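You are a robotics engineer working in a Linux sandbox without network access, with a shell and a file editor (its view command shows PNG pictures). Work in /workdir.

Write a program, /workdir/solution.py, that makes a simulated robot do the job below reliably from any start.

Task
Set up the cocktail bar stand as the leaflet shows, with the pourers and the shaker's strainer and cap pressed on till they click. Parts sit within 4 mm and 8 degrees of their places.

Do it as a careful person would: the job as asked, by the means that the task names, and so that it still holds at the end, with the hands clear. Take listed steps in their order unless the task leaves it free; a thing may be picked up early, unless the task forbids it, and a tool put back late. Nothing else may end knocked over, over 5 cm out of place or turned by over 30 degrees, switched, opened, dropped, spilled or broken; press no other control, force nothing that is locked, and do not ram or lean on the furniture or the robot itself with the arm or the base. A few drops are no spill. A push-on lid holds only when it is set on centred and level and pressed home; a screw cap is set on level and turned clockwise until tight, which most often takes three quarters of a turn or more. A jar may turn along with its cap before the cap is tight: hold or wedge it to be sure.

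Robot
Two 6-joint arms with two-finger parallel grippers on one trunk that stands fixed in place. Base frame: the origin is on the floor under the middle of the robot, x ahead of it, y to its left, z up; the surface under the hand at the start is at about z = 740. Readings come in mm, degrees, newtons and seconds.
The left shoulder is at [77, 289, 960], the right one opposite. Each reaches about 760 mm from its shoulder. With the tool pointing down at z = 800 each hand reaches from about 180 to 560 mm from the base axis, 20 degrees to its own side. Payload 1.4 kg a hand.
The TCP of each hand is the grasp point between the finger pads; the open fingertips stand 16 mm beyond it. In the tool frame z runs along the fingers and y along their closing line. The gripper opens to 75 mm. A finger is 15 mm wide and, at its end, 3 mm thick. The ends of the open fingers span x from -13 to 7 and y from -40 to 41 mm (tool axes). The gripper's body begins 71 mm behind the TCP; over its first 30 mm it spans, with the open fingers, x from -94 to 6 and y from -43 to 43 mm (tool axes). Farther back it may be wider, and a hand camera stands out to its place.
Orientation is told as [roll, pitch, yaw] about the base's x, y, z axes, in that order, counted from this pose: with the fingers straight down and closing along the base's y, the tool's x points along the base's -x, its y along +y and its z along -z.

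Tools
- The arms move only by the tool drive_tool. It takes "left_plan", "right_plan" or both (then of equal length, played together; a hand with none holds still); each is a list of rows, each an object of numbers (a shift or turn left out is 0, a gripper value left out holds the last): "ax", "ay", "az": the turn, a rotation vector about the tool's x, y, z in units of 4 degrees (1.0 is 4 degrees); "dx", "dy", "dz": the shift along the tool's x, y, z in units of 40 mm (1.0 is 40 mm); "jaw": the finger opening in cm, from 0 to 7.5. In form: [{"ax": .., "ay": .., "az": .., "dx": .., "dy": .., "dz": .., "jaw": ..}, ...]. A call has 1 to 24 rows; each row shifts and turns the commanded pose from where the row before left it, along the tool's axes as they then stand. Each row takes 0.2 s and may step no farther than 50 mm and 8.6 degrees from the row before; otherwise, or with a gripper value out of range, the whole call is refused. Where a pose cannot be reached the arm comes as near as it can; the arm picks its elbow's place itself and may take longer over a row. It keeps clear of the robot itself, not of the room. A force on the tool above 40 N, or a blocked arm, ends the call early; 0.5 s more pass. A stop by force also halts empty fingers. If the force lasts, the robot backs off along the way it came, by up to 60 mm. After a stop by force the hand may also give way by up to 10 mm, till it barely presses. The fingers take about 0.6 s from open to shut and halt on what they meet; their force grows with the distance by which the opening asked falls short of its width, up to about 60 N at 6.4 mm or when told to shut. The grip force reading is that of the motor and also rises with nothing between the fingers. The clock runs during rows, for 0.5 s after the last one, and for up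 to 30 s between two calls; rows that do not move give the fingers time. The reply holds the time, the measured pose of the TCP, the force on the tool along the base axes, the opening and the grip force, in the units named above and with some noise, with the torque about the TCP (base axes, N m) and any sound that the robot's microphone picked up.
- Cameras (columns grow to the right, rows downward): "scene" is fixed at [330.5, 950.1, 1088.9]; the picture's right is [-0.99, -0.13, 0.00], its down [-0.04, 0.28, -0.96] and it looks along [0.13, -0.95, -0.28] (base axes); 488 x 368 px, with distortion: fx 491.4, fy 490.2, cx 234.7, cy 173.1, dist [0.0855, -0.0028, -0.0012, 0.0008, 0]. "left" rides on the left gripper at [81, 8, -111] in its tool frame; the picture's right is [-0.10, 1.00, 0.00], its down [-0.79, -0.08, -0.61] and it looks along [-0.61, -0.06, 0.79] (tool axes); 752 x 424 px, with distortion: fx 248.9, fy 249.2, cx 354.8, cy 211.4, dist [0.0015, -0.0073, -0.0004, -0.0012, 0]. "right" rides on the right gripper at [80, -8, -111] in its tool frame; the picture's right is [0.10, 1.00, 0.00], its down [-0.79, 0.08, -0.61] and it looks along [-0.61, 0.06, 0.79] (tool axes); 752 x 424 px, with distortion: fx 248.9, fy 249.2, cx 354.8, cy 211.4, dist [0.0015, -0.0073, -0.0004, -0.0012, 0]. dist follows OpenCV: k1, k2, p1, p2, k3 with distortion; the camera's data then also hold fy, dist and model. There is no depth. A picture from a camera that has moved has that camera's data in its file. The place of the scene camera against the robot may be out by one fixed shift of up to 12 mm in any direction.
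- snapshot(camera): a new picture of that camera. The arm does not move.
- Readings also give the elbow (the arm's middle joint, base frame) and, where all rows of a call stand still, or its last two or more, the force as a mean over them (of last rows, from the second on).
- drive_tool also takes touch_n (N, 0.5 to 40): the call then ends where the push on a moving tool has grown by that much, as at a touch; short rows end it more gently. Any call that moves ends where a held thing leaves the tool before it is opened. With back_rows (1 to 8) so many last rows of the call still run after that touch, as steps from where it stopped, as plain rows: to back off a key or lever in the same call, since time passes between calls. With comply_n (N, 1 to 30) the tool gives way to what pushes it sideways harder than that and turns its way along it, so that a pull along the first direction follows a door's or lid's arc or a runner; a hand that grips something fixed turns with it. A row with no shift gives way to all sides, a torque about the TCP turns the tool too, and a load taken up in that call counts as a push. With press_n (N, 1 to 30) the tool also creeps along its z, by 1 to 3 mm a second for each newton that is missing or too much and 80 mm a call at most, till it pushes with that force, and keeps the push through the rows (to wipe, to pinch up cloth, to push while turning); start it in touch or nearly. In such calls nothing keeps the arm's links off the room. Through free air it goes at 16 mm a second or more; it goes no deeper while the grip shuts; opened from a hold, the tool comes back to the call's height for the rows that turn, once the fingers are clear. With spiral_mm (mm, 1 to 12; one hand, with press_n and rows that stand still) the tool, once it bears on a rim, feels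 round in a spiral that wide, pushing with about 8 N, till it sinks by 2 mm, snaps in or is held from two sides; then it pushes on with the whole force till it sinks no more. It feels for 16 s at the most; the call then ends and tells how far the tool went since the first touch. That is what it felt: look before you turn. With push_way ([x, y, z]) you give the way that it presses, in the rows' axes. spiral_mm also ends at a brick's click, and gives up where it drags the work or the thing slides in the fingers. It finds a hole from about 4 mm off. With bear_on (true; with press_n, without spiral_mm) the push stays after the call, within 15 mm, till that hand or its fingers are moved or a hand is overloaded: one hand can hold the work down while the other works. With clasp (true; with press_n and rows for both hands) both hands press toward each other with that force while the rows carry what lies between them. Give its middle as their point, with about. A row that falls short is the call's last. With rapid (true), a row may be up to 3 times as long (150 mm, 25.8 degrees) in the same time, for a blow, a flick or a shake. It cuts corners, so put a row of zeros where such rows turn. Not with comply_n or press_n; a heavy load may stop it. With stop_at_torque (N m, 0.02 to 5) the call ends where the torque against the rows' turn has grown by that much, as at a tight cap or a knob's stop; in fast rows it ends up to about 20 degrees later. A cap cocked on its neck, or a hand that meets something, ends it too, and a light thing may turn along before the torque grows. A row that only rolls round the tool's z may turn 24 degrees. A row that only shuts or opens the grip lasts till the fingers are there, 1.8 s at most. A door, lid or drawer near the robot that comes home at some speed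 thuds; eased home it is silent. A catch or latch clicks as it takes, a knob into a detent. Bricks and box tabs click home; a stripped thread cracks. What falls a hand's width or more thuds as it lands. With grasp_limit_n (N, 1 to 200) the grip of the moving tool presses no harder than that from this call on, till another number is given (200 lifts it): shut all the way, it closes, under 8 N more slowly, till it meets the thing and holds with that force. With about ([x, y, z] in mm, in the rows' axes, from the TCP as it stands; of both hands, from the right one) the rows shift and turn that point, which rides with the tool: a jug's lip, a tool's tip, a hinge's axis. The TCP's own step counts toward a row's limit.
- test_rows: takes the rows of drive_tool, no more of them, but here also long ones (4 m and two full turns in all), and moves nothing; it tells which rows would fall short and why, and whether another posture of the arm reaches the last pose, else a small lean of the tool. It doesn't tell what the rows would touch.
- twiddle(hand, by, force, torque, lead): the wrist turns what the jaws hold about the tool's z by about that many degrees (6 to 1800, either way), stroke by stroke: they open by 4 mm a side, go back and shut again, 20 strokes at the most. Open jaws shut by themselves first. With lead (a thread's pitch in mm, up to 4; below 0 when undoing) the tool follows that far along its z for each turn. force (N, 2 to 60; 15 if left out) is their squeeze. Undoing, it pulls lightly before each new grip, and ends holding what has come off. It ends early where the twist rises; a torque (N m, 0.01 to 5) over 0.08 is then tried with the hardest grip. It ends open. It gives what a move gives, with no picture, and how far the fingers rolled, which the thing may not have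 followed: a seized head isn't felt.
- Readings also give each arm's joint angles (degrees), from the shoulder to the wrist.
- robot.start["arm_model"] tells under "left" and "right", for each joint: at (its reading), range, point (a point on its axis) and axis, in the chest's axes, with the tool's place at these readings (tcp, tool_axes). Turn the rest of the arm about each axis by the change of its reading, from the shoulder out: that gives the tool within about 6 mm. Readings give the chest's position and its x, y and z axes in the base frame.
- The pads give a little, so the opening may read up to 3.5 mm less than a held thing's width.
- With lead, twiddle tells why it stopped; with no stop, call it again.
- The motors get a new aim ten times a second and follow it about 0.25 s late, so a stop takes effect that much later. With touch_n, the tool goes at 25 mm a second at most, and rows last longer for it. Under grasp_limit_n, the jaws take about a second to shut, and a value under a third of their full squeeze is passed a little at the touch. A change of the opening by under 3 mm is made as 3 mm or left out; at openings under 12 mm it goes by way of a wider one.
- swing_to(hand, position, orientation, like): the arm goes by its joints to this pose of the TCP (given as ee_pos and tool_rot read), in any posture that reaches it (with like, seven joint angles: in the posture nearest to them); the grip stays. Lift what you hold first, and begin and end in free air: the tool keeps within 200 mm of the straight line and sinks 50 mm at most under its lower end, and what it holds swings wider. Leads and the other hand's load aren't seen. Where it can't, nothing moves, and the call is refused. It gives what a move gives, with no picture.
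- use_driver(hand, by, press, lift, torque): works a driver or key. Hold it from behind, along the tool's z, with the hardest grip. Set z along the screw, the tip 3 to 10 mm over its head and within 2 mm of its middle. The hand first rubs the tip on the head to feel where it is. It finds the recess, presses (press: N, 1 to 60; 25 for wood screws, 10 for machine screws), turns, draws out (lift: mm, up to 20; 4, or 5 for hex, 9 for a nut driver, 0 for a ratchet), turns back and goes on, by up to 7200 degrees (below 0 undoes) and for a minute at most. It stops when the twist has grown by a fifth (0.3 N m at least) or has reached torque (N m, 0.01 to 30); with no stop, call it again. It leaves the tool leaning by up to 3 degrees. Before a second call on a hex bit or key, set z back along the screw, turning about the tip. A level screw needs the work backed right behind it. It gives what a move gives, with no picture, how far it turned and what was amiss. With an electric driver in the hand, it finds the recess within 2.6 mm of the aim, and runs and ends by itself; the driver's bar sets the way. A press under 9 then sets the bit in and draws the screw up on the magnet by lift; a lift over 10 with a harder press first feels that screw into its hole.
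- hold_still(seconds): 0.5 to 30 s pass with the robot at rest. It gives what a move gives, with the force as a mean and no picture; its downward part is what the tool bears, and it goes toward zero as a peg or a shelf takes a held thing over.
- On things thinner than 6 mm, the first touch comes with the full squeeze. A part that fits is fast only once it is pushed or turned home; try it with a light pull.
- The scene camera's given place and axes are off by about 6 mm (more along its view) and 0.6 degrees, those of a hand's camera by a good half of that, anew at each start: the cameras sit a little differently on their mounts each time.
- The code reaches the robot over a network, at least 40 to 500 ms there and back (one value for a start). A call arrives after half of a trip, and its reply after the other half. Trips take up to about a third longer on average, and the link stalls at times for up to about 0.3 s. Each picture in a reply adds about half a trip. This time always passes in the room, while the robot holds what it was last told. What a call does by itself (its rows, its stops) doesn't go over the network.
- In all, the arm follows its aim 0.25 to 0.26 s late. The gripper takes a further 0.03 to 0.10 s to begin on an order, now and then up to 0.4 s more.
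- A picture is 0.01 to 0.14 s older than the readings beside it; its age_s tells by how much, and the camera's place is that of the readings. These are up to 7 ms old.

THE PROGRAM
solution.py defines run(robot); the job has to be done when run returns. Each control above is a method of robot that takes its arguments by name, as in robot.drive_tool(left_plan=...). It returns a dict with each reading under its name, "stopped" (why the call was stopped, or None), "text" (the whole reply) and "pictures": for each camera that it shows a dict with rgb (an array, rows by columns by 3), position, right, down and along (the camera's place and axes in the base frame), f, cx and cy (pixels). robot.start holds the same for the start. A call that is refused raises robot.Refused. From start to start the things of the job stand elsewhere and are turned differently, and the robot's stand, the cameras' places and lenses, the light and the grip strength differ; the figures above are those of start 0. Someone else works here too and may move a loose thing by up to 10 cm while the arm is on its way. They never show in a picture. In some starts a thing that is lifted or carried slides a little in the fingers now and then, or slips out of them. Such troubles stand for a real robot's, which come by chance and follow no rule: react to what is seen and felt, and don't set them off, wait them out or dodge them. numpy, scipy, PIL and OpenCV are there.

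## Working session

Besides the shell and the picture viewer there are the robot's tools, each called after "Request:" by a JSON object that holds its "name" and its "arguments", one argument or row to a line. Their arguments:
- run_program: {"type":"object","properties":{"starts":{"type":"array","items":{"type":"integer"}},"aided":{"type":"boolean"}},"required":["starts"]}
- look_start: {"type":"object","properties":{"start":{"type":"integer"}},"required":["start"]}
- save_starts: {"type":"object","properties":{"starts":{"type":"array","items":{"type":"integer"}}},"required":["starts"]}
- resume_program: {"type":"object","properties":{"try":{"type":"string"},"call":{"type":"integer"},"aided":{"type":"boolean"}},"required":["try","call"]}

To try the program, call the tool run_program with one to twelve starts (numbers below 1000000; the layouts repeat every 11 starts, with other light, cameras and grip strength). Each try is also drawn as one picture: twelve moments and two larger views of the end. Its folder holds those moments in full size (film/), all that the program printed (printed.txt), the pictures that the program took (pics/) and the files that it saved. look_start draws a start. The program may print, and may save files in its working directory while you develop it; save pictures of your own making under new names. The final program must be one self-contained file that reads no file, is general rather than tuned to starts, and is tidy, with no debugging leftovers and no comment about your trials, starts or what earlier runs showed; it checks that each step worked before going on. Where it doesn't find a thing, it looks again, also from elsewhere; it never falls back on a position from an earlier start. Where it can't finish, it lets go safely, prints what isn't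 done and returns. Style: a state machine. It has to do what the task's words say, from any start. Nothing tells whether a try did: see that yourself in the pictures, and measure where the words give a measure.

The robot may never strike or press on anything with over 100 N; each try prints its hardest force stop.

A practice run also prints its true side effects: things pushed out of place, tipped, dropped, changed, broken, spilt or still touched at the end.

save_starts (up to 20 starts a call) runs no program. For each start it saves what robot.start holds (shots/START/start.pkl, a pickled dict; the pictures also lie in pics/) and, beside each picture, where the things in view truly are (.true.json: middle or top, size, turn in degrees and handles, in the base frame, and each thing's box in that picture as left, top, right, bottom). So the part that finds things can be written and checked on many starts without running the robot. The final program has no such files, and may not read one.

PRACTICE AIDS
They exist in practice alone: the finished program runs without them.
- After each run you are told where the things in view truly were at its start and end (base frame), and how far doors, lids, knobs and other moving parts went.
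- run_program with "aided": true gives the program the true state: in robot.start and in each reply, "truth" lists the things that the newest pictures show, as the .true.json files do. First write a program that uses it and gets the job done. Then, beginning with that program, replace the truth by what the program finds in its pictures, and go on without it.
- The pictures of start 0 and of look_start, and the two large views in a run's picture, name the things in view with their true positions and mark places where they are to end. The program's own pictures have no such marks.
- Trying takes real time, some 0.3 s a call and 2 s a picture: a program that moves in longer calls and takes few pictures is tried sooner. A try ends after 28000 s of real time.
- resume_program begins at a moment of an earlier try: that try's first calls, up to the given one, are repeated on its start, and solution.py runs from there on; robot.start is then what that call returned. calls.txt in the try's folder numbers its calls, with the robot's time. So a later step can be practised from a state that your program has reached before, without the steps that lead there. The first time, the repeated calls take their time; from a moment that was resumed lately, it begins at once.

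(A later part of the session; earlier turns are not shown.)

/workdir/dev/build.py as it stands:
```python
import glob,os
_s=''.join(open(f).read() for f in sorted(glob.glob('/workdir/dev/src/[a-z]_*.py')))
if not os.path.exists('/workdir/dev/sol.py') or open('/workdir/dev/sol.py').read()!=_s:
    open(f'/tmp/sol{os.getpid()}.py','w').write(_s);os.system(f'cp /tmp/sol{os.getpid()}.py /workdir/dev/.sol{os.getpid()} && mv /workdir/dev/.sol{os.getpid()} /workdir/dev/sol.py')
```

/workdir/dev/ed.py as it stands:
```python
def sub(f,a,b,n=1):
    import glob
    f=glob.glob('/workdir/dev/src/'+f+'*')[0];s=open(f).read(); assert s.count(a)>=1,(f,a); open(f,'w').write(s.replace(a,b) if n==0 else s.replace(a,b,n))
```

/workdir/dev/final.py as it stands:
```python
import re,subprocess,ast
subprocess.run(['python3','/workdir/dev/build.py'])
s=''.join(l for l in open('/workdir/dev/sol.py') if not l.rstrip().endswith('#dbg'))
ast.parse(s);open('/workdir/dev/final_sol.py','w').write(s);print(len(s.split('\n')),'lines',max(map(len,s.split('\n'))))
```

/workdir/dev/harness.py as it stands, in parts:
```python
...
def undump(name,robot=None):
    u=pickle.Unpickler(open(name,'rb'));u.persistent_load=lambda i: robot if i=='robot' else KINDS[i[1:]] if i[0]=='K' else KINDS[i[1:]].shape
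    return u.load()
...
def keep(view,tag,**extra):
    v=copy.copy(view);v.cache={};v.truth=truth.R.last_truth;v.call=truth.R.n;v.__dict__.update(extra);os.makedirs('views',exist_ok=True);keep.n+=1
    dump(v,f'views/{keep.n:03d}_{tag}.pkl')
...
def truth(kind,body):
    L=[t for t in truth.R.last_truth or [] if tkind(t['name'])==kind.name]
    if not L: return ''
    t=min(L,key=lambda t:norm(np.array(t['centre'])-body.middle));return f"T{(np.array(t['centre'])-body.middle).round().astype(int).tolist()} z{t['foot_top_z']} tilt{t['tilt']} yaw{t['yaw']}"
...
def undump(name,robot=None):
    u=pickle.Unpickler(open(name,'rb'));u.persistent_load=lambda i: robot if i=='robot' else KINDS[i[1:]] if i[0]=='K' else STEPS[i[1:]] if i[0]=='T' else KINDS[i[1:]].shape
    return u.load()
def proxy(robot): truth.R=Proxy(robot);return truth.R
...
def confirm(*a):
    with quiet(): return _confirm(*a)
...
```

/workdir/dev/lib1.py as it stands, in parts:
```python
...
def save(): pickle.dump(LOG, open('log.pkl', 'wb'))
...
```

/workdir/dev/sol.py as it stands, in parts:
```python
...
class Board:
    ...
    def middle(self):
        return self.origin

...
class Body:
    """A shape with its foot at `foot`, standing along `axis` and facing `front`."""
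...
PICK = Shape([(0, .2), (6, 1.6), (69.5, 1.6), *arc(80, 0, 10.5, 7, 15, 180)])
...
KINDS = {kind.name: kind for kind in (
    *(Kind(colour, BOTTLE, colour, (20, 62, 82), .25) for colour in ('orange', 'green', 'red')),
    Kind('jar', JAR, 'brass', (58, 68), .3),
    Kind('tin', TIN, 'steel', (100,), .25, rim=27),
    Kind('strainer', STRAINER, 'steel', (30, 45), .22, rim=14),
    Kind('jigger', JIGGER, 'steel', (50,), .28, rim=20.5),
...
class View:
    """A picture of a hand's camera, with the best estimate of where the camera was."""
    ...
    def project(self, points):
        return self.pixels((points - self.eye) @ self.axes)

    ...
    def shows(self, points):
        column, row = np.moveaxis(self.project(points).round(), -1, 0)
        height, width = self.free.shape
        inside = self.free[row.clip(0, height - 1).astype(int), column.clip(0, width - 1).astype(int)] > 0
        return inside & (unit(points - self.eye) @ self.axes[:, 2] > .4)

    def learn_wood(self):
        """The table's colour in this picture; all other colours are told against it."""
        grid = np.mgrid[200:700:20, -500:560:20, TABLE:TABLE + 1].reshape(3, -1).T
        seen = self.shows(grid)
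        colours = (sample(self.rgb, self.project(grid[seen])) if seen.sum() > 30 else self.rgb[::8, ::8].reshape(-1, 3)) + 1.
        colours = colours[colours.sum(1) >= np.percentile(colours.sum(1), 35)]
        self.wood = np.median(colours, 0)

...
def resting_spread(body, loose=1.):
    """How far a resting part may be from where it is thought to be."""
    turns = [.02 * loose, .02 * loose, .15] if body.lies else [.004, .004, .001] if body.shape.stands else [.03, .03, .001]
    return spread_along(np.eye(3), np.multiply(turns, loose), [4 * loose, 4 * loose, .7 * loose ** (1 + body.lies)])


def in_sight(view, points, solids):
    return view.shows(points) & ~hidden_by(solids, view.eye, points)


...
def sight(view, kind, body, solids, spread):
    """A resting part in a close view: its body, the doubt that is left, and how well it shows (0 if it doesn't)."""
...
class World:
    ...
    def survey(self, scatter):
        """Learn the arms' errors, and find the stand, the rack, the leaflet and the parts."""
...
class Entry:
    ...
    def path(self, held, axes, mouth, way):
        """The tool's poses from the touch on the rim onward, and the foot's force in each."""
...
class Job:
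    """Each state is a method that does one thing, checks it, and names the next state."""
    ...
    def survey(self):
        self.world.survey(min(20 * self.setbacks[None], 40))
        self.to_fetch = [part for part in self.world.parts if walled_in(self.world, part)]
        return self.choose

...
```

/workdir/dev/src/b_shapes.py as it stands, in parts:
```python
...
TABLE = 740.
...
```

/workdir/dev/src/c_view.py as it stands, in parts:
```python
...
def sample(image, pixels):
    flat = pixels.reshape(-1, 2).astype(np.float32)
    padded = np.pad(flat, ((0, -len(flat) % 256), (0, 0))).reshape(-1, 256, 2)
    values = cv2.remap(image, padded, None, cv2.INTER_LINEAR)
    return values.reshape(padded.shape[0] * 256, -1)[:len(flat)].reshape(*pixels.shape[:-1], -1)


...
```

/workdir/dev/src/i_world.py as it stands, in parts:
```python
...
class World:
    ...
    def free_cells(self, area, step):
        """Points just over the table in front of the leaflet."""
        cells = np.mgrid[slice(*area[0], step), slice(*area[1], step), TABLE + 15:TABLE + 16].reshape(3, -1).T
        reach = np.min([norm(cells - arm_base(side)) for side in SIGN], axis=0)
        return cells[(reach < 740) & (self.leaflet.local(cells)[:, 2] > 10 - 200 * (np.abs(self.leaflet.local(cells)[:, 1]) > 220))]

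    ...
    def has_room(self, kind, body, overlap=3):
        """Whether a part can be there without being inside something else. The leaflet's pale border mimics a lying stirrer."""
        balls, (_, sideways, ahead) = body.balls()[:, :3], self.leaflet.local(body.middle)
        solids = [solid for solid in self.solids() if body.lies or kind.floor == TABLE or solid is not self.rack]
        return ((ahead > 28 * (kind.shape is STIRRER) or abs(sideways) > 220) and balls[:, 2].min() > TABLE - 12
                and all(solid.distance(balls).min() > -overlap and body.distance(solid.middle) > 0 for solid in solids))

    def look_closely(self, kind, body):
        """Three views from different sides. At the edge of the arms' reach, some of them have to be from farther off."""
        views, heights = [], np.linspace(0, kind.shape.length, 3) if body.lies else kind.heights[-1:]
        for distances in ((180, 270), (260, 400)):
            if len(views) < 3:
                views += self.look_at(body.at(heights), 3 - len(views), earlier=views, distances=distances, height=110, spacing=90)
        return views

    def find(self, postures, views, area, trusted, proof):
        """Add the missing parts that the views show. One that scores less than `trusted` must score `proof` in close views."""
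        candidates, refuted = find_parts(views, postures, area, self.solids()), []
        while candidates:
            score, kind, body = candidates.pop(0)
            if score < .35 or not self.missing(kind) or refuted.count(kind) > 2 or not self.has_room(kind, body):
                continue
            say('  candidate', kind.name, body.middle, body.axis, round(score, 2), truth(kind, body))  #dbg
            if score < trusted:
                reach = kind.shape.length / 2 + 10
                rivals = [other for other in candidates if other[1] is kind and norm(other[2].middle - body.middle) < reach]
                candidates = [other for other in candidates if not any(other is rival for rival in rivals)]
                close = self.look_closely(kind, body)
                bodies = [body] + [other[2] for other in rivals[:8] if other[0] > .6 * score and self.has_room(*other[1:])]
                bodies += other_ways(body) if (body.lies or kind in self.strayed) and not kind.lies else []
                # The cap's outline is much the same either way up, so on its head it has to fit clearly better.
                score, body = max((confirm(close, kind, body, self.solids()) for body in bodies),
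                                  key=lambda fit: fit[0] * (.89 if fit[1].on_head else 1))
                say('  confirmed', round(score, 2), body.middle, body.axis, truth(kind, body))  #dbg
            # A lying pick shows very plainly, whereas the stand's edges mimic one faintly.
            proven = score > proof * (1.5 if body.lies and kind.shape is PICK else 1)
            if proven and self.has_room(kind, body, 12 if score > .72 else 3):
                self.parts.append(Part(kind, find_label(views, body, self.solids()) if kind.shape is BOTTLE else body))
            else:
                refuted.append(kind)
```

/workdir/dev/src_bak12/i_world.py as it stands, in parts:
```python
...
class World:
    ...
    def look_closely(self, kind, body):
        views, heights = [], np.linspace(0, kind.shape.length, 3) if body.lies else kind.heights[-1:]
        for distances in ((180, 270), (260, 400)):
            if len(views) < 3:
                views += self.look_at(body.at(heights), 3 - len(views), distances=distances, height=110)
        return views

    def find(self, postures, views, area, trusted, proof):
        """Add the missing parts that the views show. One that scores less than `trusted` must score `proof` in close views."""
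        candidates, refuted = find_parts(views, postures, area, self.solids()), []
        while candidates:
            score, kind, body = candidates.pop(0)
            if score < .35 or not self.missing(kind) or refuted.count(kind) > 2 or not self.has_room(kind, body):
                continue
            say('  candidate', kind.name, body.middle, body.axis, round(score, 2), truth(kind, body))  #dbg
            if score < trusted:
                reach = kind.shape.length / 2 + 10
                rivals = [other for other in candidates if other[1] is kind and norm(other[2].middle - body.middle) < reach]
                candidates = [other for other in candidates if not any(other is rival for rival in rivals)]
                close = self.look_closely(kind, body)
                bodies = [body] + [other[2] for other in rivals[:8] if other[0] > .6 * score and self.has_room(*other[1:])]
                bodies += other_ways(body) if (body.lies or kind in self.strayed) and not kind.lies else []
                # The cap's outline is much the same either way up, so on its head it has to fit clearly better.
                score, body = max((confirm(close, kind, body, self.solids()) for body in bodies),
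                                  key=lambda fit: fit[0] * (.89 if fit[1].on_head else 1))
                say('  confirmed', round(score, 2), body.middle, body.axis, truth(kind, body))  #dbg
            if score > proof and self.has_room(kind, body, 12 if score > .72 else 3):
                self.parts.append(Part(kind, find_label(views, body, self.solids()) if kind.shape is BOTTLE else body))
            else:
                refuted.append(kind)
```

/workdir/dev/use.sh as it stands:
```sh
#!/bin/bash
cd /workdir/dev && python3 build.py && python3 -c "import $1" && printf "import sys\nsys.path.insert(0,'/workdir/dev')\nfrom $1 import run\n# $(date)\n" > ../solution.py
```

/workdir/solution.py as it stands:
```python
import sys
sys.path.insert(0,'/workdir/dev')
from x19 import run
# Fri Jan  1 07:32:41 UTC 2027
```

View /workdir/v/a.jpg

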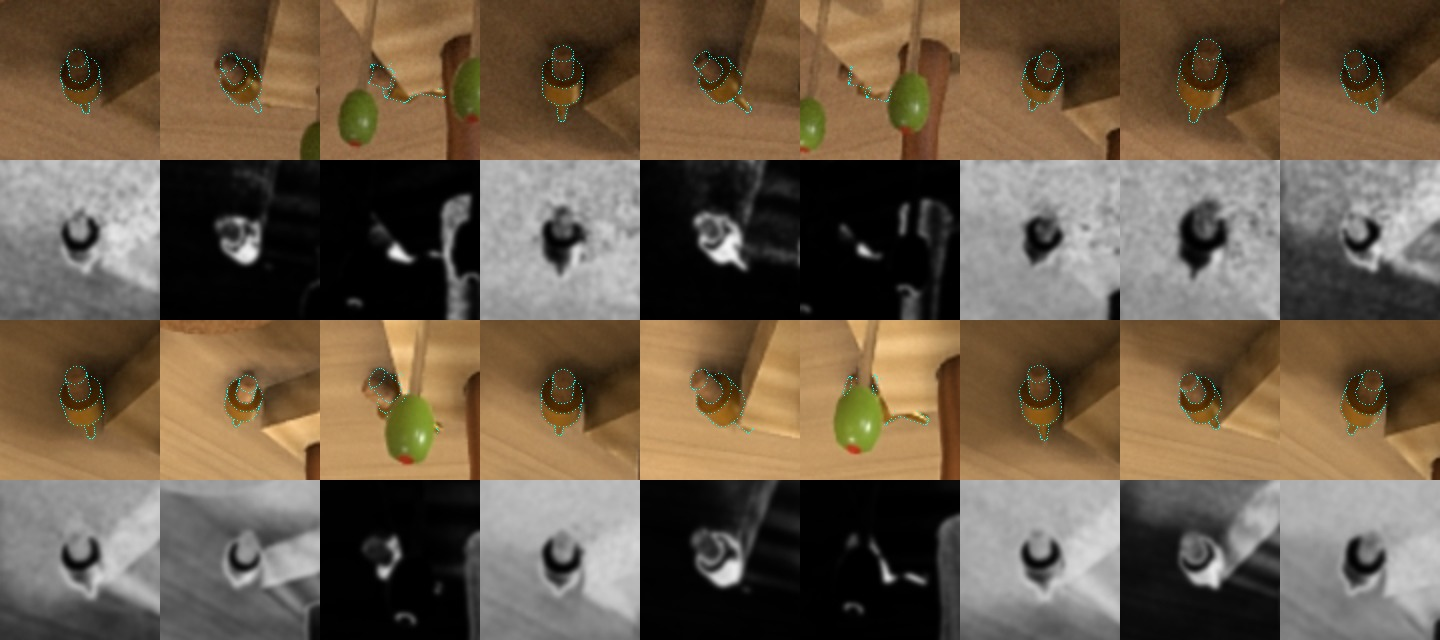

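```bash
cd /workdir/dev; grep -n "learn_wood\|\.wood\|^HUES" src/*.py | cut -c1-170; sed -n '/def pose_view/,/^$/p' src/d_calib.py; sed -n '/def look(self/,/^$/p' src/f_move.py; sed -n '/def __init__/,/^$/p' src/d_calib.py | head -20; cat > t51.py <<'E'
from harness import *
import glob,json
from PIL import Image
def load(f):
    c=json.load(open(f));c['rgb']=np.array(Image.open(f[:-5]+'.png').convert('RGB'))
    v=View(c,'x',None,75);v.eye=np.array(c['position']);v.axes=np.array([c['right'],c['down'],c['along']]).T
    v.free=np.ones(v.rgb.shape[:2],np.uint8);v.free[:2]=0;v.free[:,:2]=0;v.free[:,-2:]=0;v.free[290:]=0;v.free[170:,160:560]=0
    return v
if __name__=='__main__':
  for run in ('060_start315','060_start312','060_start316'):
    for side in ('left','right'):
        fs=sorted(glob.glob(f'/workdir/runs/{run}/pics/*_{side}.json'),key=lambda f:int(os.path.basename(f).split('_')[0]))
        W=[]
        for f in fs:
            v=load(f);v.learn_wood();W.append(v.wood)
        W=np.array(W);h=np.log(W[:,1:]/W[:,:1]);m=np.median(h,0);d=h[:,1]-m[1]
        print(run,side,len(W),'median',m.round(2).tolist(),'b/r dev pct',np.percentile(d,[1,5,25,75,95,99]).round(2).tolist(),'bright',np.percentile(W[:,0],[1,50,99]).round().tolist())
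        print('    off:',[(os.path.basename(f).split('_')[0],round(float(x),2)) for f,x in zip(fs,d) if abs(x)>.1][:24])
E
./py t51.py
```

```text
src/c_view.py:6:HUES = np.array([[1 / 3, 1 / 3, 1 / 3], [1.6, -1.6, 0], [.5, .5, -1]]).T
src/c_view.py:33:        self.eye = self.axes = self.free = self.wood = None
src/c_view.py:68:    def learn_wood(self):
src/c_view.py:74:        self.wood = np.median(colours, 0)
src/c_view.py:79:            self.cache['contrast'] = cv2.GaussianBlur(cv2.transform(self.rgb.astype(np.float32), HUES.T / self.wood), (0, 0), .6)
src/d_calib.py:126:        total = sum(view.shows(grid) * np.clip(1 - (sample(view.rgb, view.project(grid)) / view.wood)[..., 1], -.1, .5)
src/e_find.py:183:        inside, outside = (np.log(sample(view.rgb, view.project(rows))[..., 2] / view.wood[2] + .05) for rows in (label, glass))
src/e_find.py:223:    blue = sample(view.rgb, view.project(points))[..., 2] / view.wood[2] + .1
src/f_move.py:68:        view.learn_wood()
    def pose_view(self, view):
        view.eye, view.axes = self.camera(view.side, view.joints)

    def look(self):
        picture = self.listen(self.robot.snapshot(camera=self.side))['pictures'][self.side]
        place, axes = self.calibration.told_mount[self.side]
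        self.sharpen(picture['position'], picture_axes(picture) @ axes.T, place, .001)
        view = View(picture, self.side, self.calibration.flexed(self.side, self.read, self.aim - self.read), self.opening)
        self.calibration.pose_view(view)
        view.mask_hand(*self.calibration.mount[self.side])
        view.learn_wood()
        return view

    def __init__(self, start, stand):
        self.stand = stand
        self.told_mount = {side: camera_mount(start, side) for side in SIGN}
        self.mount = dict(self.told_mount)
        self.prior = np.r_[500., 0., 0., self.PRIOR, self.PRIOR]
        self.spread = np.r_[30., 30., .03, self.SPREAD, self.SPREAD]
        self.state, self.covariance = self.prior.copy(), np.diag(self.spread ** 2)
        self.sightings = {side: [] for side in SIGN}

060_start315 left 174 median [-0.32, -0.68] b/r dev pct [-0.09, -0.05, -0.03, 0.02, 0.21, 0.32] bright [109.0, 147.0, 176.0]
    off: [('016', 0.12), ('248', 0.24), ('250', 0.23), ('261', 0.16), ('296', -0.17), ('298', -0.19), ('309', 0.32), ('364', 0.35), ('435', 0.23), ('492', 0.29), ('517', 0.28), ('553', 0.14), ('618', 0.16), ('670', 0.2), ('1088', 0.12), ('1108', 0.29), ('1586', 0.33), ('1630', 0.12)]
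060_start315 right 225 median [-0.22, -0.48] b/r dev pct [-0.21, -0.17, -0.11, 0.13, 0.29, 0.37] bright [109.0, 161.0, 222.0]
    off: [('032', -0.1), ('035', -0.12), ('037', -0.12), ('042', -0.12), ('045', -0.12), ('048', 0.22), ('050', 0.22), ('053', -0.13), ('056', 0.21), ('061', -0.11), ('064', 0.16), ('068', -0.12), ('089', 0.25), ('094', -0.23), ('096', 0.3), ('101', -0.2), ('103', 0.12), ('107', -0.13), ('115', -0.13), ('120', -0.18), ('128', -0.12), ('131', -0.15), ('133', 0.35), ('135', 0.37)]
060_start312 left 270 median [-0.29, -0.64] b/r dev pct [-0.11, -0.06, -0.02, 0.03, 0.14, 0.25] bright [103.0, 134.0, 159.0]
    off: [('131', -0.16), ('139', -0.16), ('203', 0.19), ('208', 0.15), ('226', 0.22), ('239', 0.27), ('241', 0.28), ('245', 0.24), ('253', 0.13), ('309', 0.12), ('357', 0.19), ('374', -0.13), ('388', 0.12), ('390', 0.12), ('394', 0.2), ('418', 0.1), ('478', 0.2), ('578', 0.33), ('600', 0.22), ('1821', 0.23), ('1841', 0.19), ('1922', 0.17)]
060_start312 right 109 median [-0.25, -0.59] b/r dev pct [-0.08, -0.07, -0.04, 0.1, 0.2, 0.23] bright [101.0, 145.0, 173.0]
    off: [('027', 0.13), ('050', 0.23), ('539', 0.12), ('555', 0.23), ('874', 0.1), ('1258', 0.13), ('1260', 0.11), ('1264', 0.18), ('1266', 0.16), ('1274', 0.19), ('1281', 0.18), ('1295', 0.11), ('1302', 0.18), ('1304', 0.17), ('1317', 0.13), ('1326', 0.1), ('1328', 0.1), ('1333', 0.19), ('1335', 0.2), ('1338', 0.2), ('1345', 0.2), ('1358', 0.2), ('1362', 0.19), ('1392', 0.12)]
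060_start316 left 123 median [-0.23, -0.59] b/r dev pct [-0.16, -0.08, -0.03, 0.03, 0.22, 0.35] bright [113.0, 148.0, 171.0]
    off: [('177', 0.23), ('212', 0.11), ('237', 0.2), ('268', 0.36), ('270', 0.36), ('345', 0.24), ('477', 0.22), ('487', -0.14), ('489', -0.15), ('493', 0.22), ('514', 0.33), ('577', 0.2), ('589', -0.16), ('591', -0.17), ('595', 0.21), ('615', 0.32), ('618', -0.14)]
060_start316 right 246 median [-0.18, -0.4] b/r dev pct [-0.39, -0.32, -0.19, 0.08, 0.11, 0.13] bright [122.0, 157.0, 192.0]
    off: [('000', -0.17), ('030', 0.1), ('032', -0.27), ('035', -0.2), ('037', -0.28), ('040', -0.24), ('042', -0.25), ('045', -0.28), ('048', 0.32), ('050', -0.29), ('054', -0.33), ('058', -0.19), ('062', -0.21), ('065', -0.23), ('067', -0.26), ('069', -0.25), ('093', -0.28), ('096', -0.33), ('098', -0.32), ('101', -0.37), ('103', -0.34), ('112', -0.36), ('129', 0.1), ('131', 0.12)]
```

```bash
cd /workdir/dev; cat > t52.py <<'E'
from t51 import *
from PIL import ImageDraw
S=Image.new('RGB',(470*3,265*2))
for i,f in enumerate(['060_start315/pics/133_right','060_start315/pics/032_right','060_start315/pics/999_right','060_start316/pics/101_right','060_start316/pics/131_right','060_start315/pics/364_left']):
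    v=load('/workdir/runs/'+f+'.json');v.learn_wood()
    grid = np.mgrid[200:700:20, -500:560:20, TABLE:TABLE + 1].reshape(3, -1).T;g=grid[v.shows(grid)]
    im=Image.fromarray(v.rgb);d=ImageDraw.Draw(im)
    for q in v.project(g): d.ellipse((q[0]-1.5,q[1]-1.5,q[0]+1.5,q[1]+1.5),fill='cyan')
    d.rectangle((0,364,90,424),fill=tuple(int(x) for x in v.wood));print(f,len(g),v.wood.round())
    S.paste(im.resize((470,265),Image.LANCZOS),(i%3*470,i//3*265))
S.save('/workdir/v/a.jpg',quality=90)
E
./py t52.py; sed -n 256,262p src/b_shapes.py
```

```text
060_start315/pics/133_right 648 [222. 205. 195.]
060_start315/pics/032_right 234 [163. 127.  91.]
060_start315/pics/999_right 103 [155. 118.  86.]
060_start316/pics/101_right 147 [148. 110.  69.]
060_start316/pics/131_right 301 [150. 128. 114.]
060_start315/pics/364_left 443 [174. 144. 125.]

# Colours as the two contrasts with the table's colour (see View.contrast), and their spreads.
COLOURS = {'red': (1.2, .27, .4, .25), 'orange': (.75, .65, .22, .22), 'green': (-.85, 0, .35, .3),
           'brass': (.2, .62, .15, .18), 'olive': (-.35, .42, .2, .2), 'walnut': (.45, .36, .14, .14),
           'steel': (-.18, -.26, .09, .14), 'paper': (-.2, -.35, .1, .15), 'pine': (-.04, .16, .06, .08)}
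```

View /workdir/v/a.jpg

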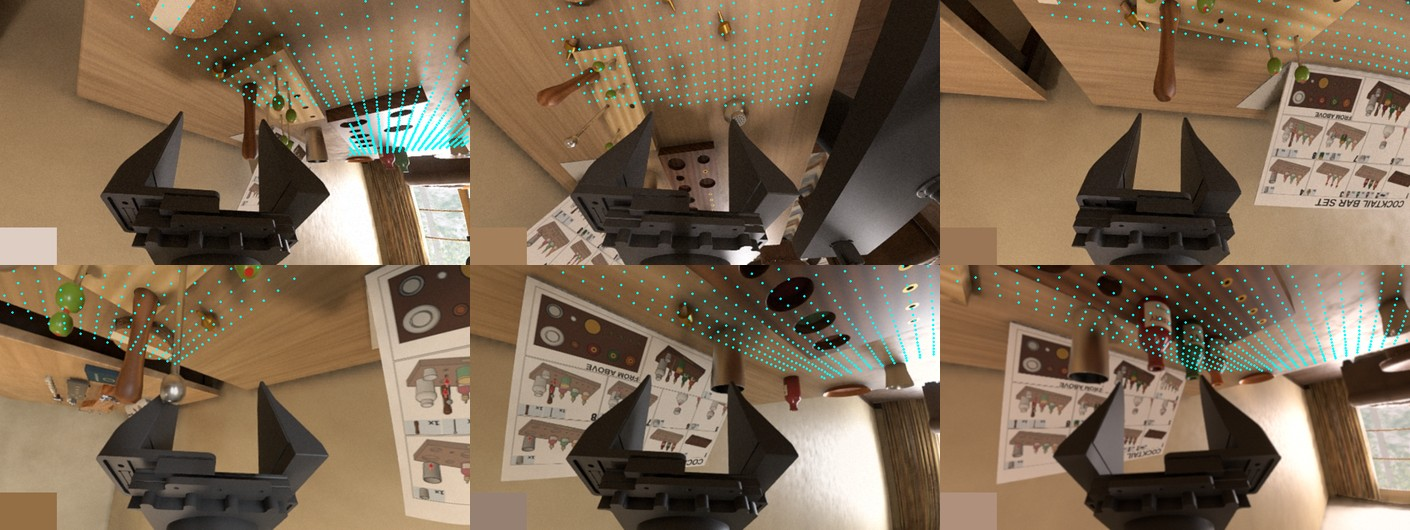

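```bash
cd /workdir/dev; cp -r src src_bak13; cp src_bak12/i_world.py src/i_world.py; cat > e_tmp.py <<'E'
from ed import sub
sub('i', """            if score > proof and self.has_room(kind, body, 12 if score > .72 else 3):
""", """            # A lying pick shows very plainly, whereas the stand's edges mimic one faintly.
            proven = score > proof * (1.5 if body.lies and kind.shape is PICK else 1)
            if proven and self.has_room(kind, body, 12 if score > .72 else 3):
""")
sub('c', '''    def learn_wood(self):
        """The table's colour in this picture; all other colours are told against it."""
        grid = np.mgrid[200:700:20, -500:560:20, TABLE:TABLE + 1].reshape(3, -1).T
        seen = self.shows(grid)
        colours = (sample(self.rgb, self.project(grid[seen])) if seen.sum() > 30 else self.rgb[::8, ::8].reshape(-1, 3)) + 1.
''', '''    def learn_wood(self, points=TABLE_POINTS):
        """The table's colour in this picture; all other colours are told against it."""
        seen = self.shows(points)
        colours = (sample(self.rgb, self.project(points[seen])) if seen.sum() > 30 else self.rgb[::8, ::8].reshape(-1, 3)) + 1.
''')
sub('c', """HUES = np.array""", """TABLE_POINTS = np.mgrid[200:700:20, -500:560:20, TABLE:TABLE + 1].reshape(3, -1).T
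HUES = np.array""")
sub('i', """    def look_closely(self, kind, body):
""", '''    def look_closely(self, kind, body):
        """Three views of a part. Its colour is told against the bare table round it, since farther off that may mirror a window."""
''')
sub('i', """3 - len(views), distances=distances, height=110)
""", """3 - len(views), distances=distances, height=110)
        around = self.free_cells(body.middle[:2, None] + [-130, 130], 12)
        for view in views:
            bare = around[in_sight(view, around, self.solids())]
            if len(bare) > 30:
                view.learn_wood(bare)
""")
E
./py e_tmp.py; rm e_tmp.py; sed -n 1,8p src/c_view.py; sed -n '/^def hidden_by/,/^$/p' src/*.py; python3 build.py; for d in ../runs/*/views; do echo $d $(ls $d | grep -c sight_); done | tail -20
cat > t53.py <<'E'
from harness import *
import glob,collections
class R0: last_truth=None;n=0
truth.R=R0
sol.keep=lambda *a,**k:0;sol.say=lambda *a:0
def local(view,body,solids):
    w=World.__new__(World);w.leaflet=solids[2]
    around=w.free_cells(body.middle[:2,None]+[-130,130],12)
    bare=around[in_sight(view,around,solids)]
    if len(bare)>30: view.learn_wood(bare)
    view.cache.clear();return len(bare)
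kind=KINDS['pourer']
for f in sorted(glob.glob('/workdir/runs/062_*/close_*.pkl')):
    views,body,solids=undump(f)
    a=sol.confirm(views,kind,body,solids)[0];n=[local(v,body,solids) for v in views]
    print(f[14:],round(a,2),'->',round(sol.confirm(views,kind,body,solids)[0],2),n)
res=collections.defaultdict(list)
for f in sorted(glob.glob('/workdir/runs/*/views/*_sight_*.pkl'))[-400:]:
    v=undump(f);k=KINDS[f[:-4].split('_')[-1]]
    a=sight(v,k,v.was,v.solids,resting_spread(v.was,1))[2];n=local(v,v.was,v.solids)
    res[k.name].append((a,sight(v,k,v.was,v.solids,resting_spread(v.was,1))[2]))
for k,x in res.items():
    x=np.array(x);print(k,len(x),'mean',x.mean(0).round(3).tolist(),'zeros',(x==0).sum(0),'worst change',round((x[:,1]-x[:,0]).min(),2),'best',round((x[:,1]-x[:,0]).max(),2))
E
timeout 400 ./py t53.py
```

```text
# ---------------------------------------------------------------- pictures and edge fitting

EDGE_NOISE = .7
TABLE_POINTS = np.mgrid[200:700:20, -500:560:20, TABLE:TABLE + 1].reshape(3, -1).T
HUES = np.array([[1 / 3, 1 / 3, 1 / 3], [1.6, -1.6, 0], [.5, .5, -1]]).T

def hidden_by(solids, eye, points, margin=.7):
    """Which of the points lie behind one of the solids."""
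    hidden = np.zeros(len(points), bool)
    way, away = unit(eye - points), norm(eye - points)
    for solid in solids:
        middle, reach, limit = solid.middle, solid.reach + 1, -1. if isinstance(solid, Board) else margin
        nearest = dot(middle - points, way)
        first, last = np.maximum(nearest - reach, 0), np.minimum(nearest + reach, away)
        near = ~hidden & (first < last) & (norm(points + nearest[:, None] * way - middle) < reach)
        if near.any():
            steps = first[near, None] + (last - first)[near, None] * np.linspace(.1, 1, 40) ** 1.5
            hidden[near] = solid.distance(points[near, None] + steps[..., None] * way[near, None]).min(1) < limit
    return hidden

../runs/062_start18/views 39
../runs/062_start304/views 33
../runs/062_start315/views 33
062_start18/close_new_121.pkl 0.53 -> 0.98 [259, 279, 201]
062_start18/close_new_128.pkl 0.53 -> 0.92 [270, 227, 208]
062_start18/close_old_115.pkl 0.71 -> 1.47 [264, 250, 274]
062_start304/close_new_114.pkl 0.76 -> 1.05 [261, 231, 209]
062_start304/close_new_120.pkl 0.84 -> 0.93 [263, 217, 237]
062_start304/close_old_108.pkl 0.98 -> 1.4 [269, 270, 272]
062_start315/close_new_117.pkl 0.47 -> 0.77 [266, 242, 242]
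062_start315/close_new_124.pkl 0.0 -> 0.86 [272, 251, 237]
062_start315/close_old_111.pkl 0.0 -> 1.4 [279, 258, 256]
tin 6 mean [0.342, 0.349] zeros [0 0] worst change 0.0 best 0.02
pourer 72 mean [0.242, 0.346] zeros [20 12] worst change -0.13 best 0.51
stirrer 9 mean [0.188, 0.19] zeros [0 0] worst change -0.01 best 0.02
strainer 9 mean [0.29, 0.291] zeros [0 0] worst change -0.0 best 0.01
cap 9 mean [0.303, 0.303] zeros [0 0] worst change -0.0 best 0.01
```

```bash
cd /workdir/dev; rm -rf ../runs/062*/views ../runs/062*/cps; cat > x20.py <<'E'
from harness import *
def run(robot):
    R=proxy(robot);job=Job(R);sol.keep=lambda *a,**k:0
    job.survey();w=job.world;sol.say=lambda *a:0
    print('LOST',[k.name for k,_ in w.lost])
    seen=[];out=[]
    for p in sorted(w.parts,key=lambda p:p.body.middle[1]):
        if p.kind.colour=='steel' or seen.count(p.kind)>1: continue
        seen.append(p.kind)
        views=w.look_closely(p.kind,p.body)
        new=_c(views,p.kind,p.body,w.solids(p))[0]
        for v in views: v.learn_wood();v.cache.clear()
        out.append(f'{p.kind.name} {_c(views,p.kind,p.body,w.solids(p))[0]:.2f}>{new:.2f}')
    far=Body(PICK,[1200,900,744]);print('far',len(w.look_closely(KINDS['pick'],far)))
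    print('RESULT',' | '.join(out))
import harness
_c=harness._confirm
E
./use.sh x20
```

```text
(no output)
```

Request:
{"name": "run_program", "arguments": {
  "starts": [315,316,312],
  "aided": true
}}

```text
start 315: the program ran to its end; ended at 355 s after 175 calls; force stops 0; side effects: none; picture: runs/063_start315/film.png
truly, at the start (base frame, mm): orange bitters bottle middle [357.0, -38.0, 787.0], turned 77.0 degrees; green bitters bottle middle [454.0, 409.0, 787.0], turned -166.0 degrees; red bitters bottle middle [493.0, 290.0, 787.0], turned 93.0 degrees; olive pick middle [579.0, -303.0, 789.0], turned -95.0 degrees; olive pick middle [575.0, -347.0, 789.0], turned -95.0 degrees; olive pick middle [646.0, -156.0, 789.0], turned -95.0 degrees; olive pick middle [639.0, -201.0, 789.0], turned -95.0 degrees; steel stirrer middle [638.0, -264.0, 819.0], turned -95.0 degrees; wooden muddler middle [630.0, -330.0, 815.0], turned -95.0 degrees; olive jar middle [300.0, 66.0, 774.0], turned -106.0 degrees; steel jigger middle [316.0, 365.0, 765.0], turned -80.0 degrees; shaker tin middle [638.0, 0.0, 790.0], turned -155.0 degrees; brass pourer middle [380.0, -357.0, 750.0], turned -73.0 degrees; brass pourer middle [657.0, -378.0, 750.0], turned 39.0 degrees; brass pourer middle [463.0, -415.0, 750.0], turned 110.0 degrees; shaker strainer middle [366.0, -191.0, 762.0], turned 172.0 degrees
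truly, at the end (base frame, mm): orange bitters bottle middle [357.0, -38.0, 787.0], turned 77.0 degrees; green bitters bottle middle [454.0, 409.0, 787.0], turned -166.0 degrees; red bitters bottle middle [493.0, 290.0, 787.0], turned 93.0 degrees; olive pick middle [579.0, -303.0, 789.0], turned -95.0 degrees; olive pick middle [575.0, -347.0, 789.0], turned -95.0 degrees; olive pick middle [646.0, -156.0, 789.0], turned -95.0 degrees; olive pick middle [639.0, -201.0, 789.0], turned -95.0 degrees; steel stirrer middle [638.0, -264.0, 819.0], turned -95.0 degrees; wooden muddler middle [630.0, -330.0, 815.0], turned -95.0 degrees; olive jar middle [300.0, 66.0, 774.0], turned -106.0 degrees; steel jigger middle [316.0, 365.0, 765.0], turned -80.0 degrees; shaker tin middle [638.0, 0.0, 790.0], turned -155.0 degrees; brass pourer middle [380.0, -357.0, 750.0], turned -73.0 degrees; brass pourer middle [657.0, -378.0, 750.0], turned 39.0 degrees; brass pourer middle [463.0, -415.0, 750.0], turned 110.0 degrees; shaker strainer middle [366.0, -191.0, 762.0], turned 172.0 degrees
  candidate red [492.2 292.5 787.5] [0. 0. 1.] 2.5 T[1, -3, 0] z[740.0, 835.0] tilt0 yaw93.0
  candidate pick [ 575.2 -347.5  789.2] [0. 0. 1.] 2.42 T[0, 0, 0] z[744.0, 835.0] tilt2 yaw-95.0
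  candidate orange [357.2 -38.5 787.5] [0. 0. 1.] 2.38 T[0, 0, 0] z[740.0, 835.0] tilt0 yaw77.0
  candidate muddler [ 630.2 -329.5  815. ] [0. 0. 1.] 2.35 T[0, -1, 0] z[744.0, 886.0] tilt0 yaw-95.0
  candidate pick [ 577.2 -303.5  789.2] [0. 0. 1.] 2.29 T[2, 0, 0] z[744.0, 835.0] tilt2 yaw-95.0
  candidate jar [299.2  65.5 773.8] [0. 0. 1.] 2.25 T[1, 0, 0] z[740.0, 808.0] tilt0 yaw-106.0
  candidate pourer [ 460.  -413.1  749.8] [-0.3  1.   0. ] 2.04 T[3, -2, 0] z[740.0, 760.0] tilt90 yaw110.0
  candidate green [451.2 409.5 787.5] [0. 0. 1.] 1.99 T[3, -1, 0] z[740.0, 835.0] tilt0 yaw-166.0
  candidate jigger [313.2 365.5 764.9] [0. 0. 1.] 1.65 T[3, -1, 0] z[740.0, 790.0] tilt0 yaw-80.0
  candidate pourer [ 379.4 -357.8  749.8] [ 0.3 -1.   0. ] 1.54 T[1, 1, 0] z[740.0, 760.0] tilt90 yaw-73.0
  candidate pick [ 639.2 -198.5  789.2] [0. 0. 1.] 1.51 T[0, -3, 0] z[744.0, 835.0] tilt2 yaw-95.0
  candidate pick [ 646.2 -156.5  789.2] [0. 0. 1.] 1.38 T[0, 0, 0] z[744.0, 835.0] tilt2 yaw-95.0
  confirmed 1.11 [ 643.6 -157.3  788.1] [-0. -0.  1.] T[2, 1, 1] z[744.0, 835.0] tilt2 yaw-95.0
  candidate strainer [ 366.2 -189.5  762.5] [0. 0. 1.] 1.32 T[0, -2, 0] z[740.0, 785.0] tilt0 yaw172.0
  confirmed 0.98 [ 366.2 -189.4  759.4] [ 0. -0.  1.] T[0, -2, 3] z[740.0, 785.0] tilt0 yaw172.0
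  candidate tin [636.2   2.5 789.8] [0. 0. 1.] 1.29 T[2, -3, 0] z[740.0, 840.0] tilt0 yaw-155.0
  confirmed 1.14 [637.9  -1.2 786.5] [0. 0. 1.] T[0, 1, 3] z[740.0, 840.0] tilt0 yaw-155.0
  candidate stirrer [ 638.2 -262.5  818.5] [0. 0. 1.] 1.28 T[0, -2, 0] z[744.0, 893.0] tilt2 yaw-95.0
  confirmed 0.6 [ 633.8 -263.3  817. ] [0. 0. 1.] T[4, -1, 2] z[744.0, 893.0] tilt2 yaw-95.0
  candidate cap [ 369.2 -442.5  752. ] [0. 0. 1.] 1.27 T[0, -1, 0] z[740.0, 764.0] tilt0 yaw114.0
  confirmed 0.89 [ 368.5 -442.1  751.1] [ 0. -0.  1.] T[0, -1, 1] z[740.0, 764.0] tilt0 yaw114.0
  candidate pourer [ 657.4 -375.3  749.8] [0.7 0.7 0. ] 0.96 T[0, -3, 0] z[740.0, 760.0] tilt90 yaw39.0
  confirmed 1.34 [ 656.8 -377.6  748.9] [ 0.8  0.6 -0. ] T[0, 0, 1] z[740.0, 760.0] tilt90 yaw39.0
LOST []
far 0
RESULT pourer 1.42>1.51 | pourer 0.00>1.36 | pick 0.86>1.00 | muddler 1.51>1.99 | pick 1.07>1.18 | orange 1.99>1.97 | jar 1.81>1.86 | red 2.08>2.08 | green 1.91>1.91

start 316: the program ran to its end; ended at 371 s after 178 calls; force stops 0; side effects: none; picture: runs/063_start316/film.png
truly, at the start (base frame, mm): orange bitters bottle middle [317.0, 124.0, 787.0], turned -2.0 degrees; green bitters bottle middle [340.0, 333.0, 787.0], turned 10.0 degrees; red bitters bottle middle [671.0, 410.0, 787.0], turned 82.0 degrees; olive pick middle [507.0, -285.0, 789.0], turned -98.0 degrees; olive pick middle [502.0, -329.0, 789.0], turned -98.0 degrees; olive pick middle [582.0, -142.0, 789.0], turned -98.0 degrees; olive pick middle [573.0, -187.0, 789.0], turned -98.0 degrees; steel stirrer middle [568.0, -249.0, 819.0], turned -98.0 degrees; wooden muddler middle [557.0, -315.0, 815.0], turned -98.0 degrees; olive jar middle [346.0, 524.0, 774.0], turned 11.0 degrees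; steel jigger middle [487.0, 485.0, 765.0], turned -28.0 degrees; shaker tin middle [650.0, 128.0, 790.0], turned -110.0 degrees; brass pourer middle [389.0, -45.0, 750.0], turned 61.0 degrees; brass pourer middle [650.0, 41.0, 750.0], turned 48.0 degrees; brass pourer middle [639.0, -311.0, 750.0], turned 165.0 degrees; shaker strainer middle [423.0, -369.0, 762.0], turned -125.0 degrees
truly, at the end (base frame, mm): orange bitters bottle middle [317.0, 124.0, 787.0], turned -2.0 degrees; green bitters bottle middle [340.0, 333.0, 787.0], turned 10.0 degrees; red bitters bottle middle [671.0, 410.0, 787.0], turned 82.0 degrees; olive pick middle [507.0, -285.0, 789.0], turned -98.0 degrees; olive pick middle [502.0, -329.0, 789.0], turned -98.0 degrees; olive pick middle [582.0, -142.0, 789.0], turned -98.0 degrees; olive pick middle [573.0, -187.0, 789.0], turned -98.0 degrees; steel stirrer middle [568.0, -249.0, 819.0], turned -98.0 degrees; wooden muddler middle [557.0, -315.0, 815.0], turned -98.0 degrees; olive jar middle [346.0, 524.0, 774.0], turned 11.0 degrees; steel jigger middle [487.0, 485.0, 765.0], turned -28.0 degrees; shaker tin middle [650.0, 128.0, 790.0], turned -110.0 degrees; brass pourer middle [389.0, -45.0, 750.0], turned 61.0 degrees; brass pourer middle [650.0, 41.0, 750.0], turned 48.0 degrees; brass pourer middle [639.0, -311.0, 750.0], turned 165.0 degrees; shaker strainer middle [423.0, -369.0, 762.0], turned -125.0 degrees
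  candidate green [338.3 330.3 787.5] [0. 0. 1.] 2.25 T[2, 3, 0] z[740.0, 835.0] tilt0 yaw10.0
  candidate red [668.3 407.3 787.5] [0. 0. 1.] 2.23 T[3, 3, 0] z[740.0, 835.0] tilt0 yaw82.0
  candidate orange [314.3 121.3 787.5] [0. 0. 1.] 2.16 T[3, 3, 0] z[740.0, 835.0] tilt0 yaw-2.0
  candidate pourer [386.5 -45.8 749.8] [0.5 0.9 0. ] 2.13 T[2, 1, 0] z[740.0, 760.0] tilt90 yaw61.0
  candidate muddler [ 552.3 -319.7  815. ] [0. 0. 1.] 2.09 T[5, 5, 0] z[744.0, 886.0] tilt0 yaw-98.0
  candidate cap [ 257.3 -220.7  752. ] [0. 0. 1.] 1.99 
  candidate pick [ 577.3 -146.7  789.2] [0. 0. 1.] 1.83 T[5, 5, 0] z[744.0, 835.0] tilt2 yaw-98.0
  candidate pick [ 502.3 -288.7  789.2] [0. 0. 1.] 1.73 T[5, 4, 0] z[744.0, 835.0] tilt2 yaw-98.0
  candidate pick [ 496.3 -332.7  789.2] [0. 0. 1.] 1.56 T[6, 4, 0] z[744.0, 835.0] tilt2 yaw-98.0
  candidate pourer [ 630.9 -314.5  749.8] [-1.   0.3  0. ] 1.56 T[8, 4, 0] z[740.0, 760.0] tilt90 yaw165.0
  candidate jigger [485.3 481.3 764.9] [0. 0. 1.] 1.56 T[2, 4, 0] z[740.0, 790.0] tilt0 yaw-28.0
  candidate pick [ 566.3 -188.7  789.2] [0. 0. 1.] 1.44 T[7, 2, 0] z[744.0, 835.0] tilt2 yaw-98.0
  confirmed 1.33 [ 568.1 -190.4  788.7] [-0.  0.  1.] T[5, 3, 0] z[744.0, 835.0] tilt2 yaw-98.0
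  candidate strainer [ 418.3 -373.7  762.5] [0. 0. 1.] 1.41 T[5, 5, 0] z[740.0, 785.0] tilt0 yaw-125.0
  confirmed 0.76 [ 417.5 -373.5  761.1] [0. 0. 1.] T[5, 5, 1] z[740.0, 785.0] tilt0 yaw-125.0
  candidate jar [345.3 519.3 773.8] [0. 0. 1.] 1.29 T[1, 5, 0] z[740.0, 808.0] tilt0 yaw11.0
  confirmed 2.0 [345.7 521.  772.5] [-0. -0.  1.] T[0, 3, 1] z[740.0, 808.0] tilt0 yaw11.0
  candidate stirrer [ 564.3 -252.7  818.5] [0. 0. 1.] 1.21 T[4, 4, 0] z[744.0, 893.0] tilt2 yaw-98.0
  confirmed 0.68 [ 562.1 -252.3  816.5] [0. 0. 1.] T[6, 3, 2] z[744.0, 893.0] tilt2 yaw-98.0
  candidate pourer [647.4  35.5 749.8] [0.7 0.7 0. ] 1.19 T[3, 5, 0] z[740.0, 760.0] tilt90 yaw48.0
  confirmed 1.26 [645.1  35.9 748.3] [ 0.7  0.7 -0. ] T[5, 5, 2] z[740.0, 760.0] tilt90 yaw48.0
  candidate tin [648.3 123.3 789.8] [0. 0. 1.] 0.92 T[2, 5, 0] z[740.0, 840.0] tilt0 yaw-110.0
  confirmed 0.98 [647.2 122.7 786.8] [ 0. -0.  1.] T[3, 5, 3] z[740.0, 840.0] tilt0 yaw-110.0
LOST []
far 0
RESULT pick 1.01>1.01 | muddler 1.73>2.00 | pourer 1.03>1.18 | pick 1.16>1.18 | pourer 1.09>1.10 | orange 2.04>2.07 | green 1.96>1.79 | red 2.06>2.07 | jar 1.58>1.83

start 312: the program ran to its end; ended at 349 s after 157 calls; force stops 0; side effects: none; picture: runs/063_start312/film.png
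truly, at the start (base frame, mm): orange bitters bottle middle [427.0, 520.0, 787.0], turned -104.0 degrees; green bitters bottle middle [507.0, 527.0, 787.0], turned 113.0 degrees; red bitters bottle middle [405.0, 371.0, 787.0], turned 85.0 degrees; olive pick middle [462.0, -247.0, 789.0], turned -93.0 degrees; olive pick middle [460.0, -291.0, 789.0], turned -93.0 degrees; olive pick middle [523.0, -98.0, 789.0], turned -93.0 degrees; olive pick middle [519.0, -143.0, 789.0], turned -93.0 degrees; steel stirrer middle [519.0, -205.0, 819.0], turned -93.0 degrees; wooden muddler middle [514.0, -272.0, 815.0], turned -93.0 degrees; olive jar middle [325.0, 481.0, 774.0], turned -80.0 degrees; steel jigger middle [536.0, 354.0, 765.0], turned 171.0 degrees; shaker tin middle [204.0, -236.0, 790.0], turned 161.0 degrees; brass pourer middle [606.0, 120.0, 750.0], turned 52.0 degrees; brass pourer middle [308.0, 95.0, 750.0], turned -106.0 degrees; brass pourer middle [385.0, -39.0, 750.0], turned 66.0 degrees; shaker strainer middle [600.0, -115.0, 762.0], turned -104.0 degrees
truly, at the end (base frame, mm): orange bitters bottle middle [427.0, 520.0, 787.0], turned -104.0 degrees; green bitters bottle middle [507.0, 527.0, 787.0], turned 113.0 degrees; red bitters bottle middle [405.0, 371.0, 787.0], turned 85.0 degrees; olive pick middle [462.0, -247.0, 789.0], turned -93.0 degrees; olive pick middle [460.0, -291.0, 789.0], turned -93.0 degrees; olive pick middle [523.0, -98.0, 789.0], turned -93.0 degrees; olive pick middle [519.0, -143.0, 789.0], turned -93.0 degrees; steel stirrer middle [519.0, -205.0, 819.0], turned -93.0 degrees; wooden muddler middle [514.0, -272.0, 815.0], turned -93.0 degrees; olive jar middle [325.0, 481.0, 774.0], turned -80.0 degrees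; steel jigger middle [536.0, 354.0, 765.0], turned 171.0 degrees; shaker tin middle [204.0, -236.0, 790.0], turned 161.0 degrees; brass pourer middle [606.0, 120.0, 750.0], turned 52.0 degrees; brass pourer middle [308.0, 95.0, 750.0], turned -106.0 degrees; brass pourer middle [385.0, -39.0, 750.0], turned 66.0 degrees; shaker strainer middle [600.0, -115.0, 762.0], turned -104.0 degrees
  candidate red [403.5 373.2 787.5] [0. 0. 1.] 2.44 T[2, -2, 0] z[740.0, 835.0] tilt0 yaw85.0
  candidate green [501.5 528.2 787.5] [0. 0. 1.] 2.43 T[6, -1, 0] z[740.0, 835.0] tilt0 yaw113.0
  candidate jar [320.5 483.2 773.8] [0. 0. 1.] 2.26 T[5, -2, 0] z[740.0, 808.0] tilt0 yaw-80.0
  candidate muddler [ 512.5 -273.8  815. ] [0. 0. 1.] 2.25 T[2, 2, 0] z[744.0, 886.0] tilt0 yaw-93.0
  candidate pick [520.5 -97.8 789.2] [0. 0. 1.] 2.18 T[3, 0, 0] z[744.0, 835.0] tilt2 yaw-93.0
  candidate orange [423.5 522.2 787.5] [0. 0. 1.] 2.12 T[4, -2, 0] z[740.0, 835.0] tilt0 yaw-104.0
  candidate pick [ 457.5 -247.8  789.2] [0. 0. 1.] 2.12 T[5, 1, 0] z[744.0, 835.0] tilt2 yaw-93.0
  candidate pick [ 454.5 -291.8  789.2] [0. 0. 1.] 2.01 T[6, 1, 0] z[744.0, 835.0] tilt2 yaw-93.0
  candidate pourer [304.3  93.8 749.8] [-0.3 -1.   0. ] 1.86 T[4, 1, 0] z[740.0, 760.0] tilt90 yaw-106.0
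  candidate pick [ 514.5 -139.8  789.2] [0. 0. 1.] 1.8 T[5, -3, 0] z[744.0, 835.0] tilt2 yaw-93.0
  candidate tin [ 200.5 -234.8  789.8] [0. 0. 1.] 1.54 T[4, -1, 0] z[740.0, 840.0] tilt0 yaw161.0
  candidate jigger [532.5 354.2 764.9] [0. 0. 1.] 1.53 T[4, 0, 0] z[740.0, 790.0] tilt0 yaw171.0
  candidate pourer [380.7 -35.9 749.8] [0.5 0.9 0. ] 1.52 T[4, -3, 0] z[740.0, 760.0] tilt90 yaw66.0
  candidate stirrer [ 515.5 -202.8  818.5] [0. 0. 1.] 1.51 T[4, -2, 0] z[744.0, 893.0] tilt2 yaw-93.0
  candidate cap [ 316.5 -333.8  752. ] [0. 0. 1.] 1.5 
  confirmed 0.77 [ 314.6 -333.1  752.2] [0. 0. 1.] 
  candidate pourer [602.7 122.3 749.8] [0.7 0.7 0. ] 1.33 T[3, -2, 0] z[740.0, 760.0] tilt90 yaw52.0
  confirmed 1.31 [604.4 122.7 748.5] [ 0.6  0.8 -0. ] T[2, -3, 1] z[740.0, 760.0] tilt90 yaw52.0
  candidate strainer [ 595.5 -111.8  762.5] [0. 0. 1.] 0.45 T[5, -3, 0] z[740.0, 785.0] tilt0 yaw-104.0
  confirmed 0.64 [ 595.8 -113.9  758.7] [-0.  0.  1.] T[4, -1, 3] z[740.0, 785.0] tilt0 yaw-104.0
LOST []
far 0
RESULT pick 0.80>0.83 | muddler 2.08>2.11 | pick 1.13>1.12 | pourer 1.23>1.24 | pourer 1.36>1.35 | red 2.24>2.25 | jar 1.57>2.00 | orange 2.14>2.17 | green 2.10>2.10
```

```bash
cd /workdir/dev; rm -rf ../runs/063*/views; python3 build.py && python3 final.py && python3 lint.py && cp final_sol.py ../solution.py && cp final_sol.py final_v3.py; cp -r src src_bak14; grep -c "dbg\|say(\|keep(" ../solution.py; head -30 ../solution.py; diff final_v2.py final_v3.py
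```

```text
2654 lines 140
0
"""Sets up the cocktail bar stand as its leaflet shows.

The hands' cameras find the stand and the parts, and calibrate the soft arms against the stand. Then a state machine (Job)
takes each part to its seat, presses the push fits till they click, turns the labels to the front, and looks the result over.
"""
import contextlib
import copy
import itertools

import cv2
import numpy as np
from scipy.spatial import ConvexHull
from scipy.spatial.transform import Rotation

cv2.setNumThreads(1)
RNG = np.random.default_rng(0)
UP = np.array([0., 0., 1.])

# ---------------------------------------------------------------- the arms' geometry (mm, radians)

SIGN = {'left': 1, 'right': -1}
UPPER_ARM, FOREARM, FOREARM_BEND, WRIST = 264., 252.26, np.radians(13.76), 74.
WRIST_TO_TCP = np.array([44., 0., 166.3])
JOINT_LOW = np.radians([-148, -88, 2, -88, -88, -118])
JOINT_HIGH = np.radians([148, 118, 175, 88, 88, 118])
FINGERS_DOWN = np.diag([-1., 1., -1.])


def unit(v):
    return v / np.maximum(np.linalg.norm(v, axis=-1, keepdims=True), 1e-9)
422a423
> TABLE_POINTS = np.mgrid[200:700:20, -500:560:20, TABLE:TABLE + 1].reshape(3, -1).T
485c486
<     def learn_wood(self):
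---
>     def learn_wood(self, points=TABLE_POINTS):
487,489c488,489
<         grid = np.mgrid[200:700:20, -500:560:20, TABLE:TABLE + 1].reshape(3, -1).T
<         seen = self.shows(grid)
<         colours = (sample(self.rgb, self.project(grid[seen])) if seen.sum() > 30 else self.rgb[::8, ::8].reshape(-1, 3)) + 1.
---
>         seen = self.shows(points)
>         colours = (sample(self.rgb, self.project(points[seen])) if seen.sum() > 30 else self.rgb[::8, ::8].reshape(-1, 3)) + 1.
1807a1808
>         """Three views of a part. Its colour is told against the bare table round it, since farther off that may mirror a window."""
1811a1813,1817
>         around = self.free_cells(body.middle[:2, None] + [-130, 130], 12)
>         for view in views:
>             bare = around[in_sight(view, around, self.solids())]
>             if len(bare) > 30:
>                 view.learn_wood(bare)
```

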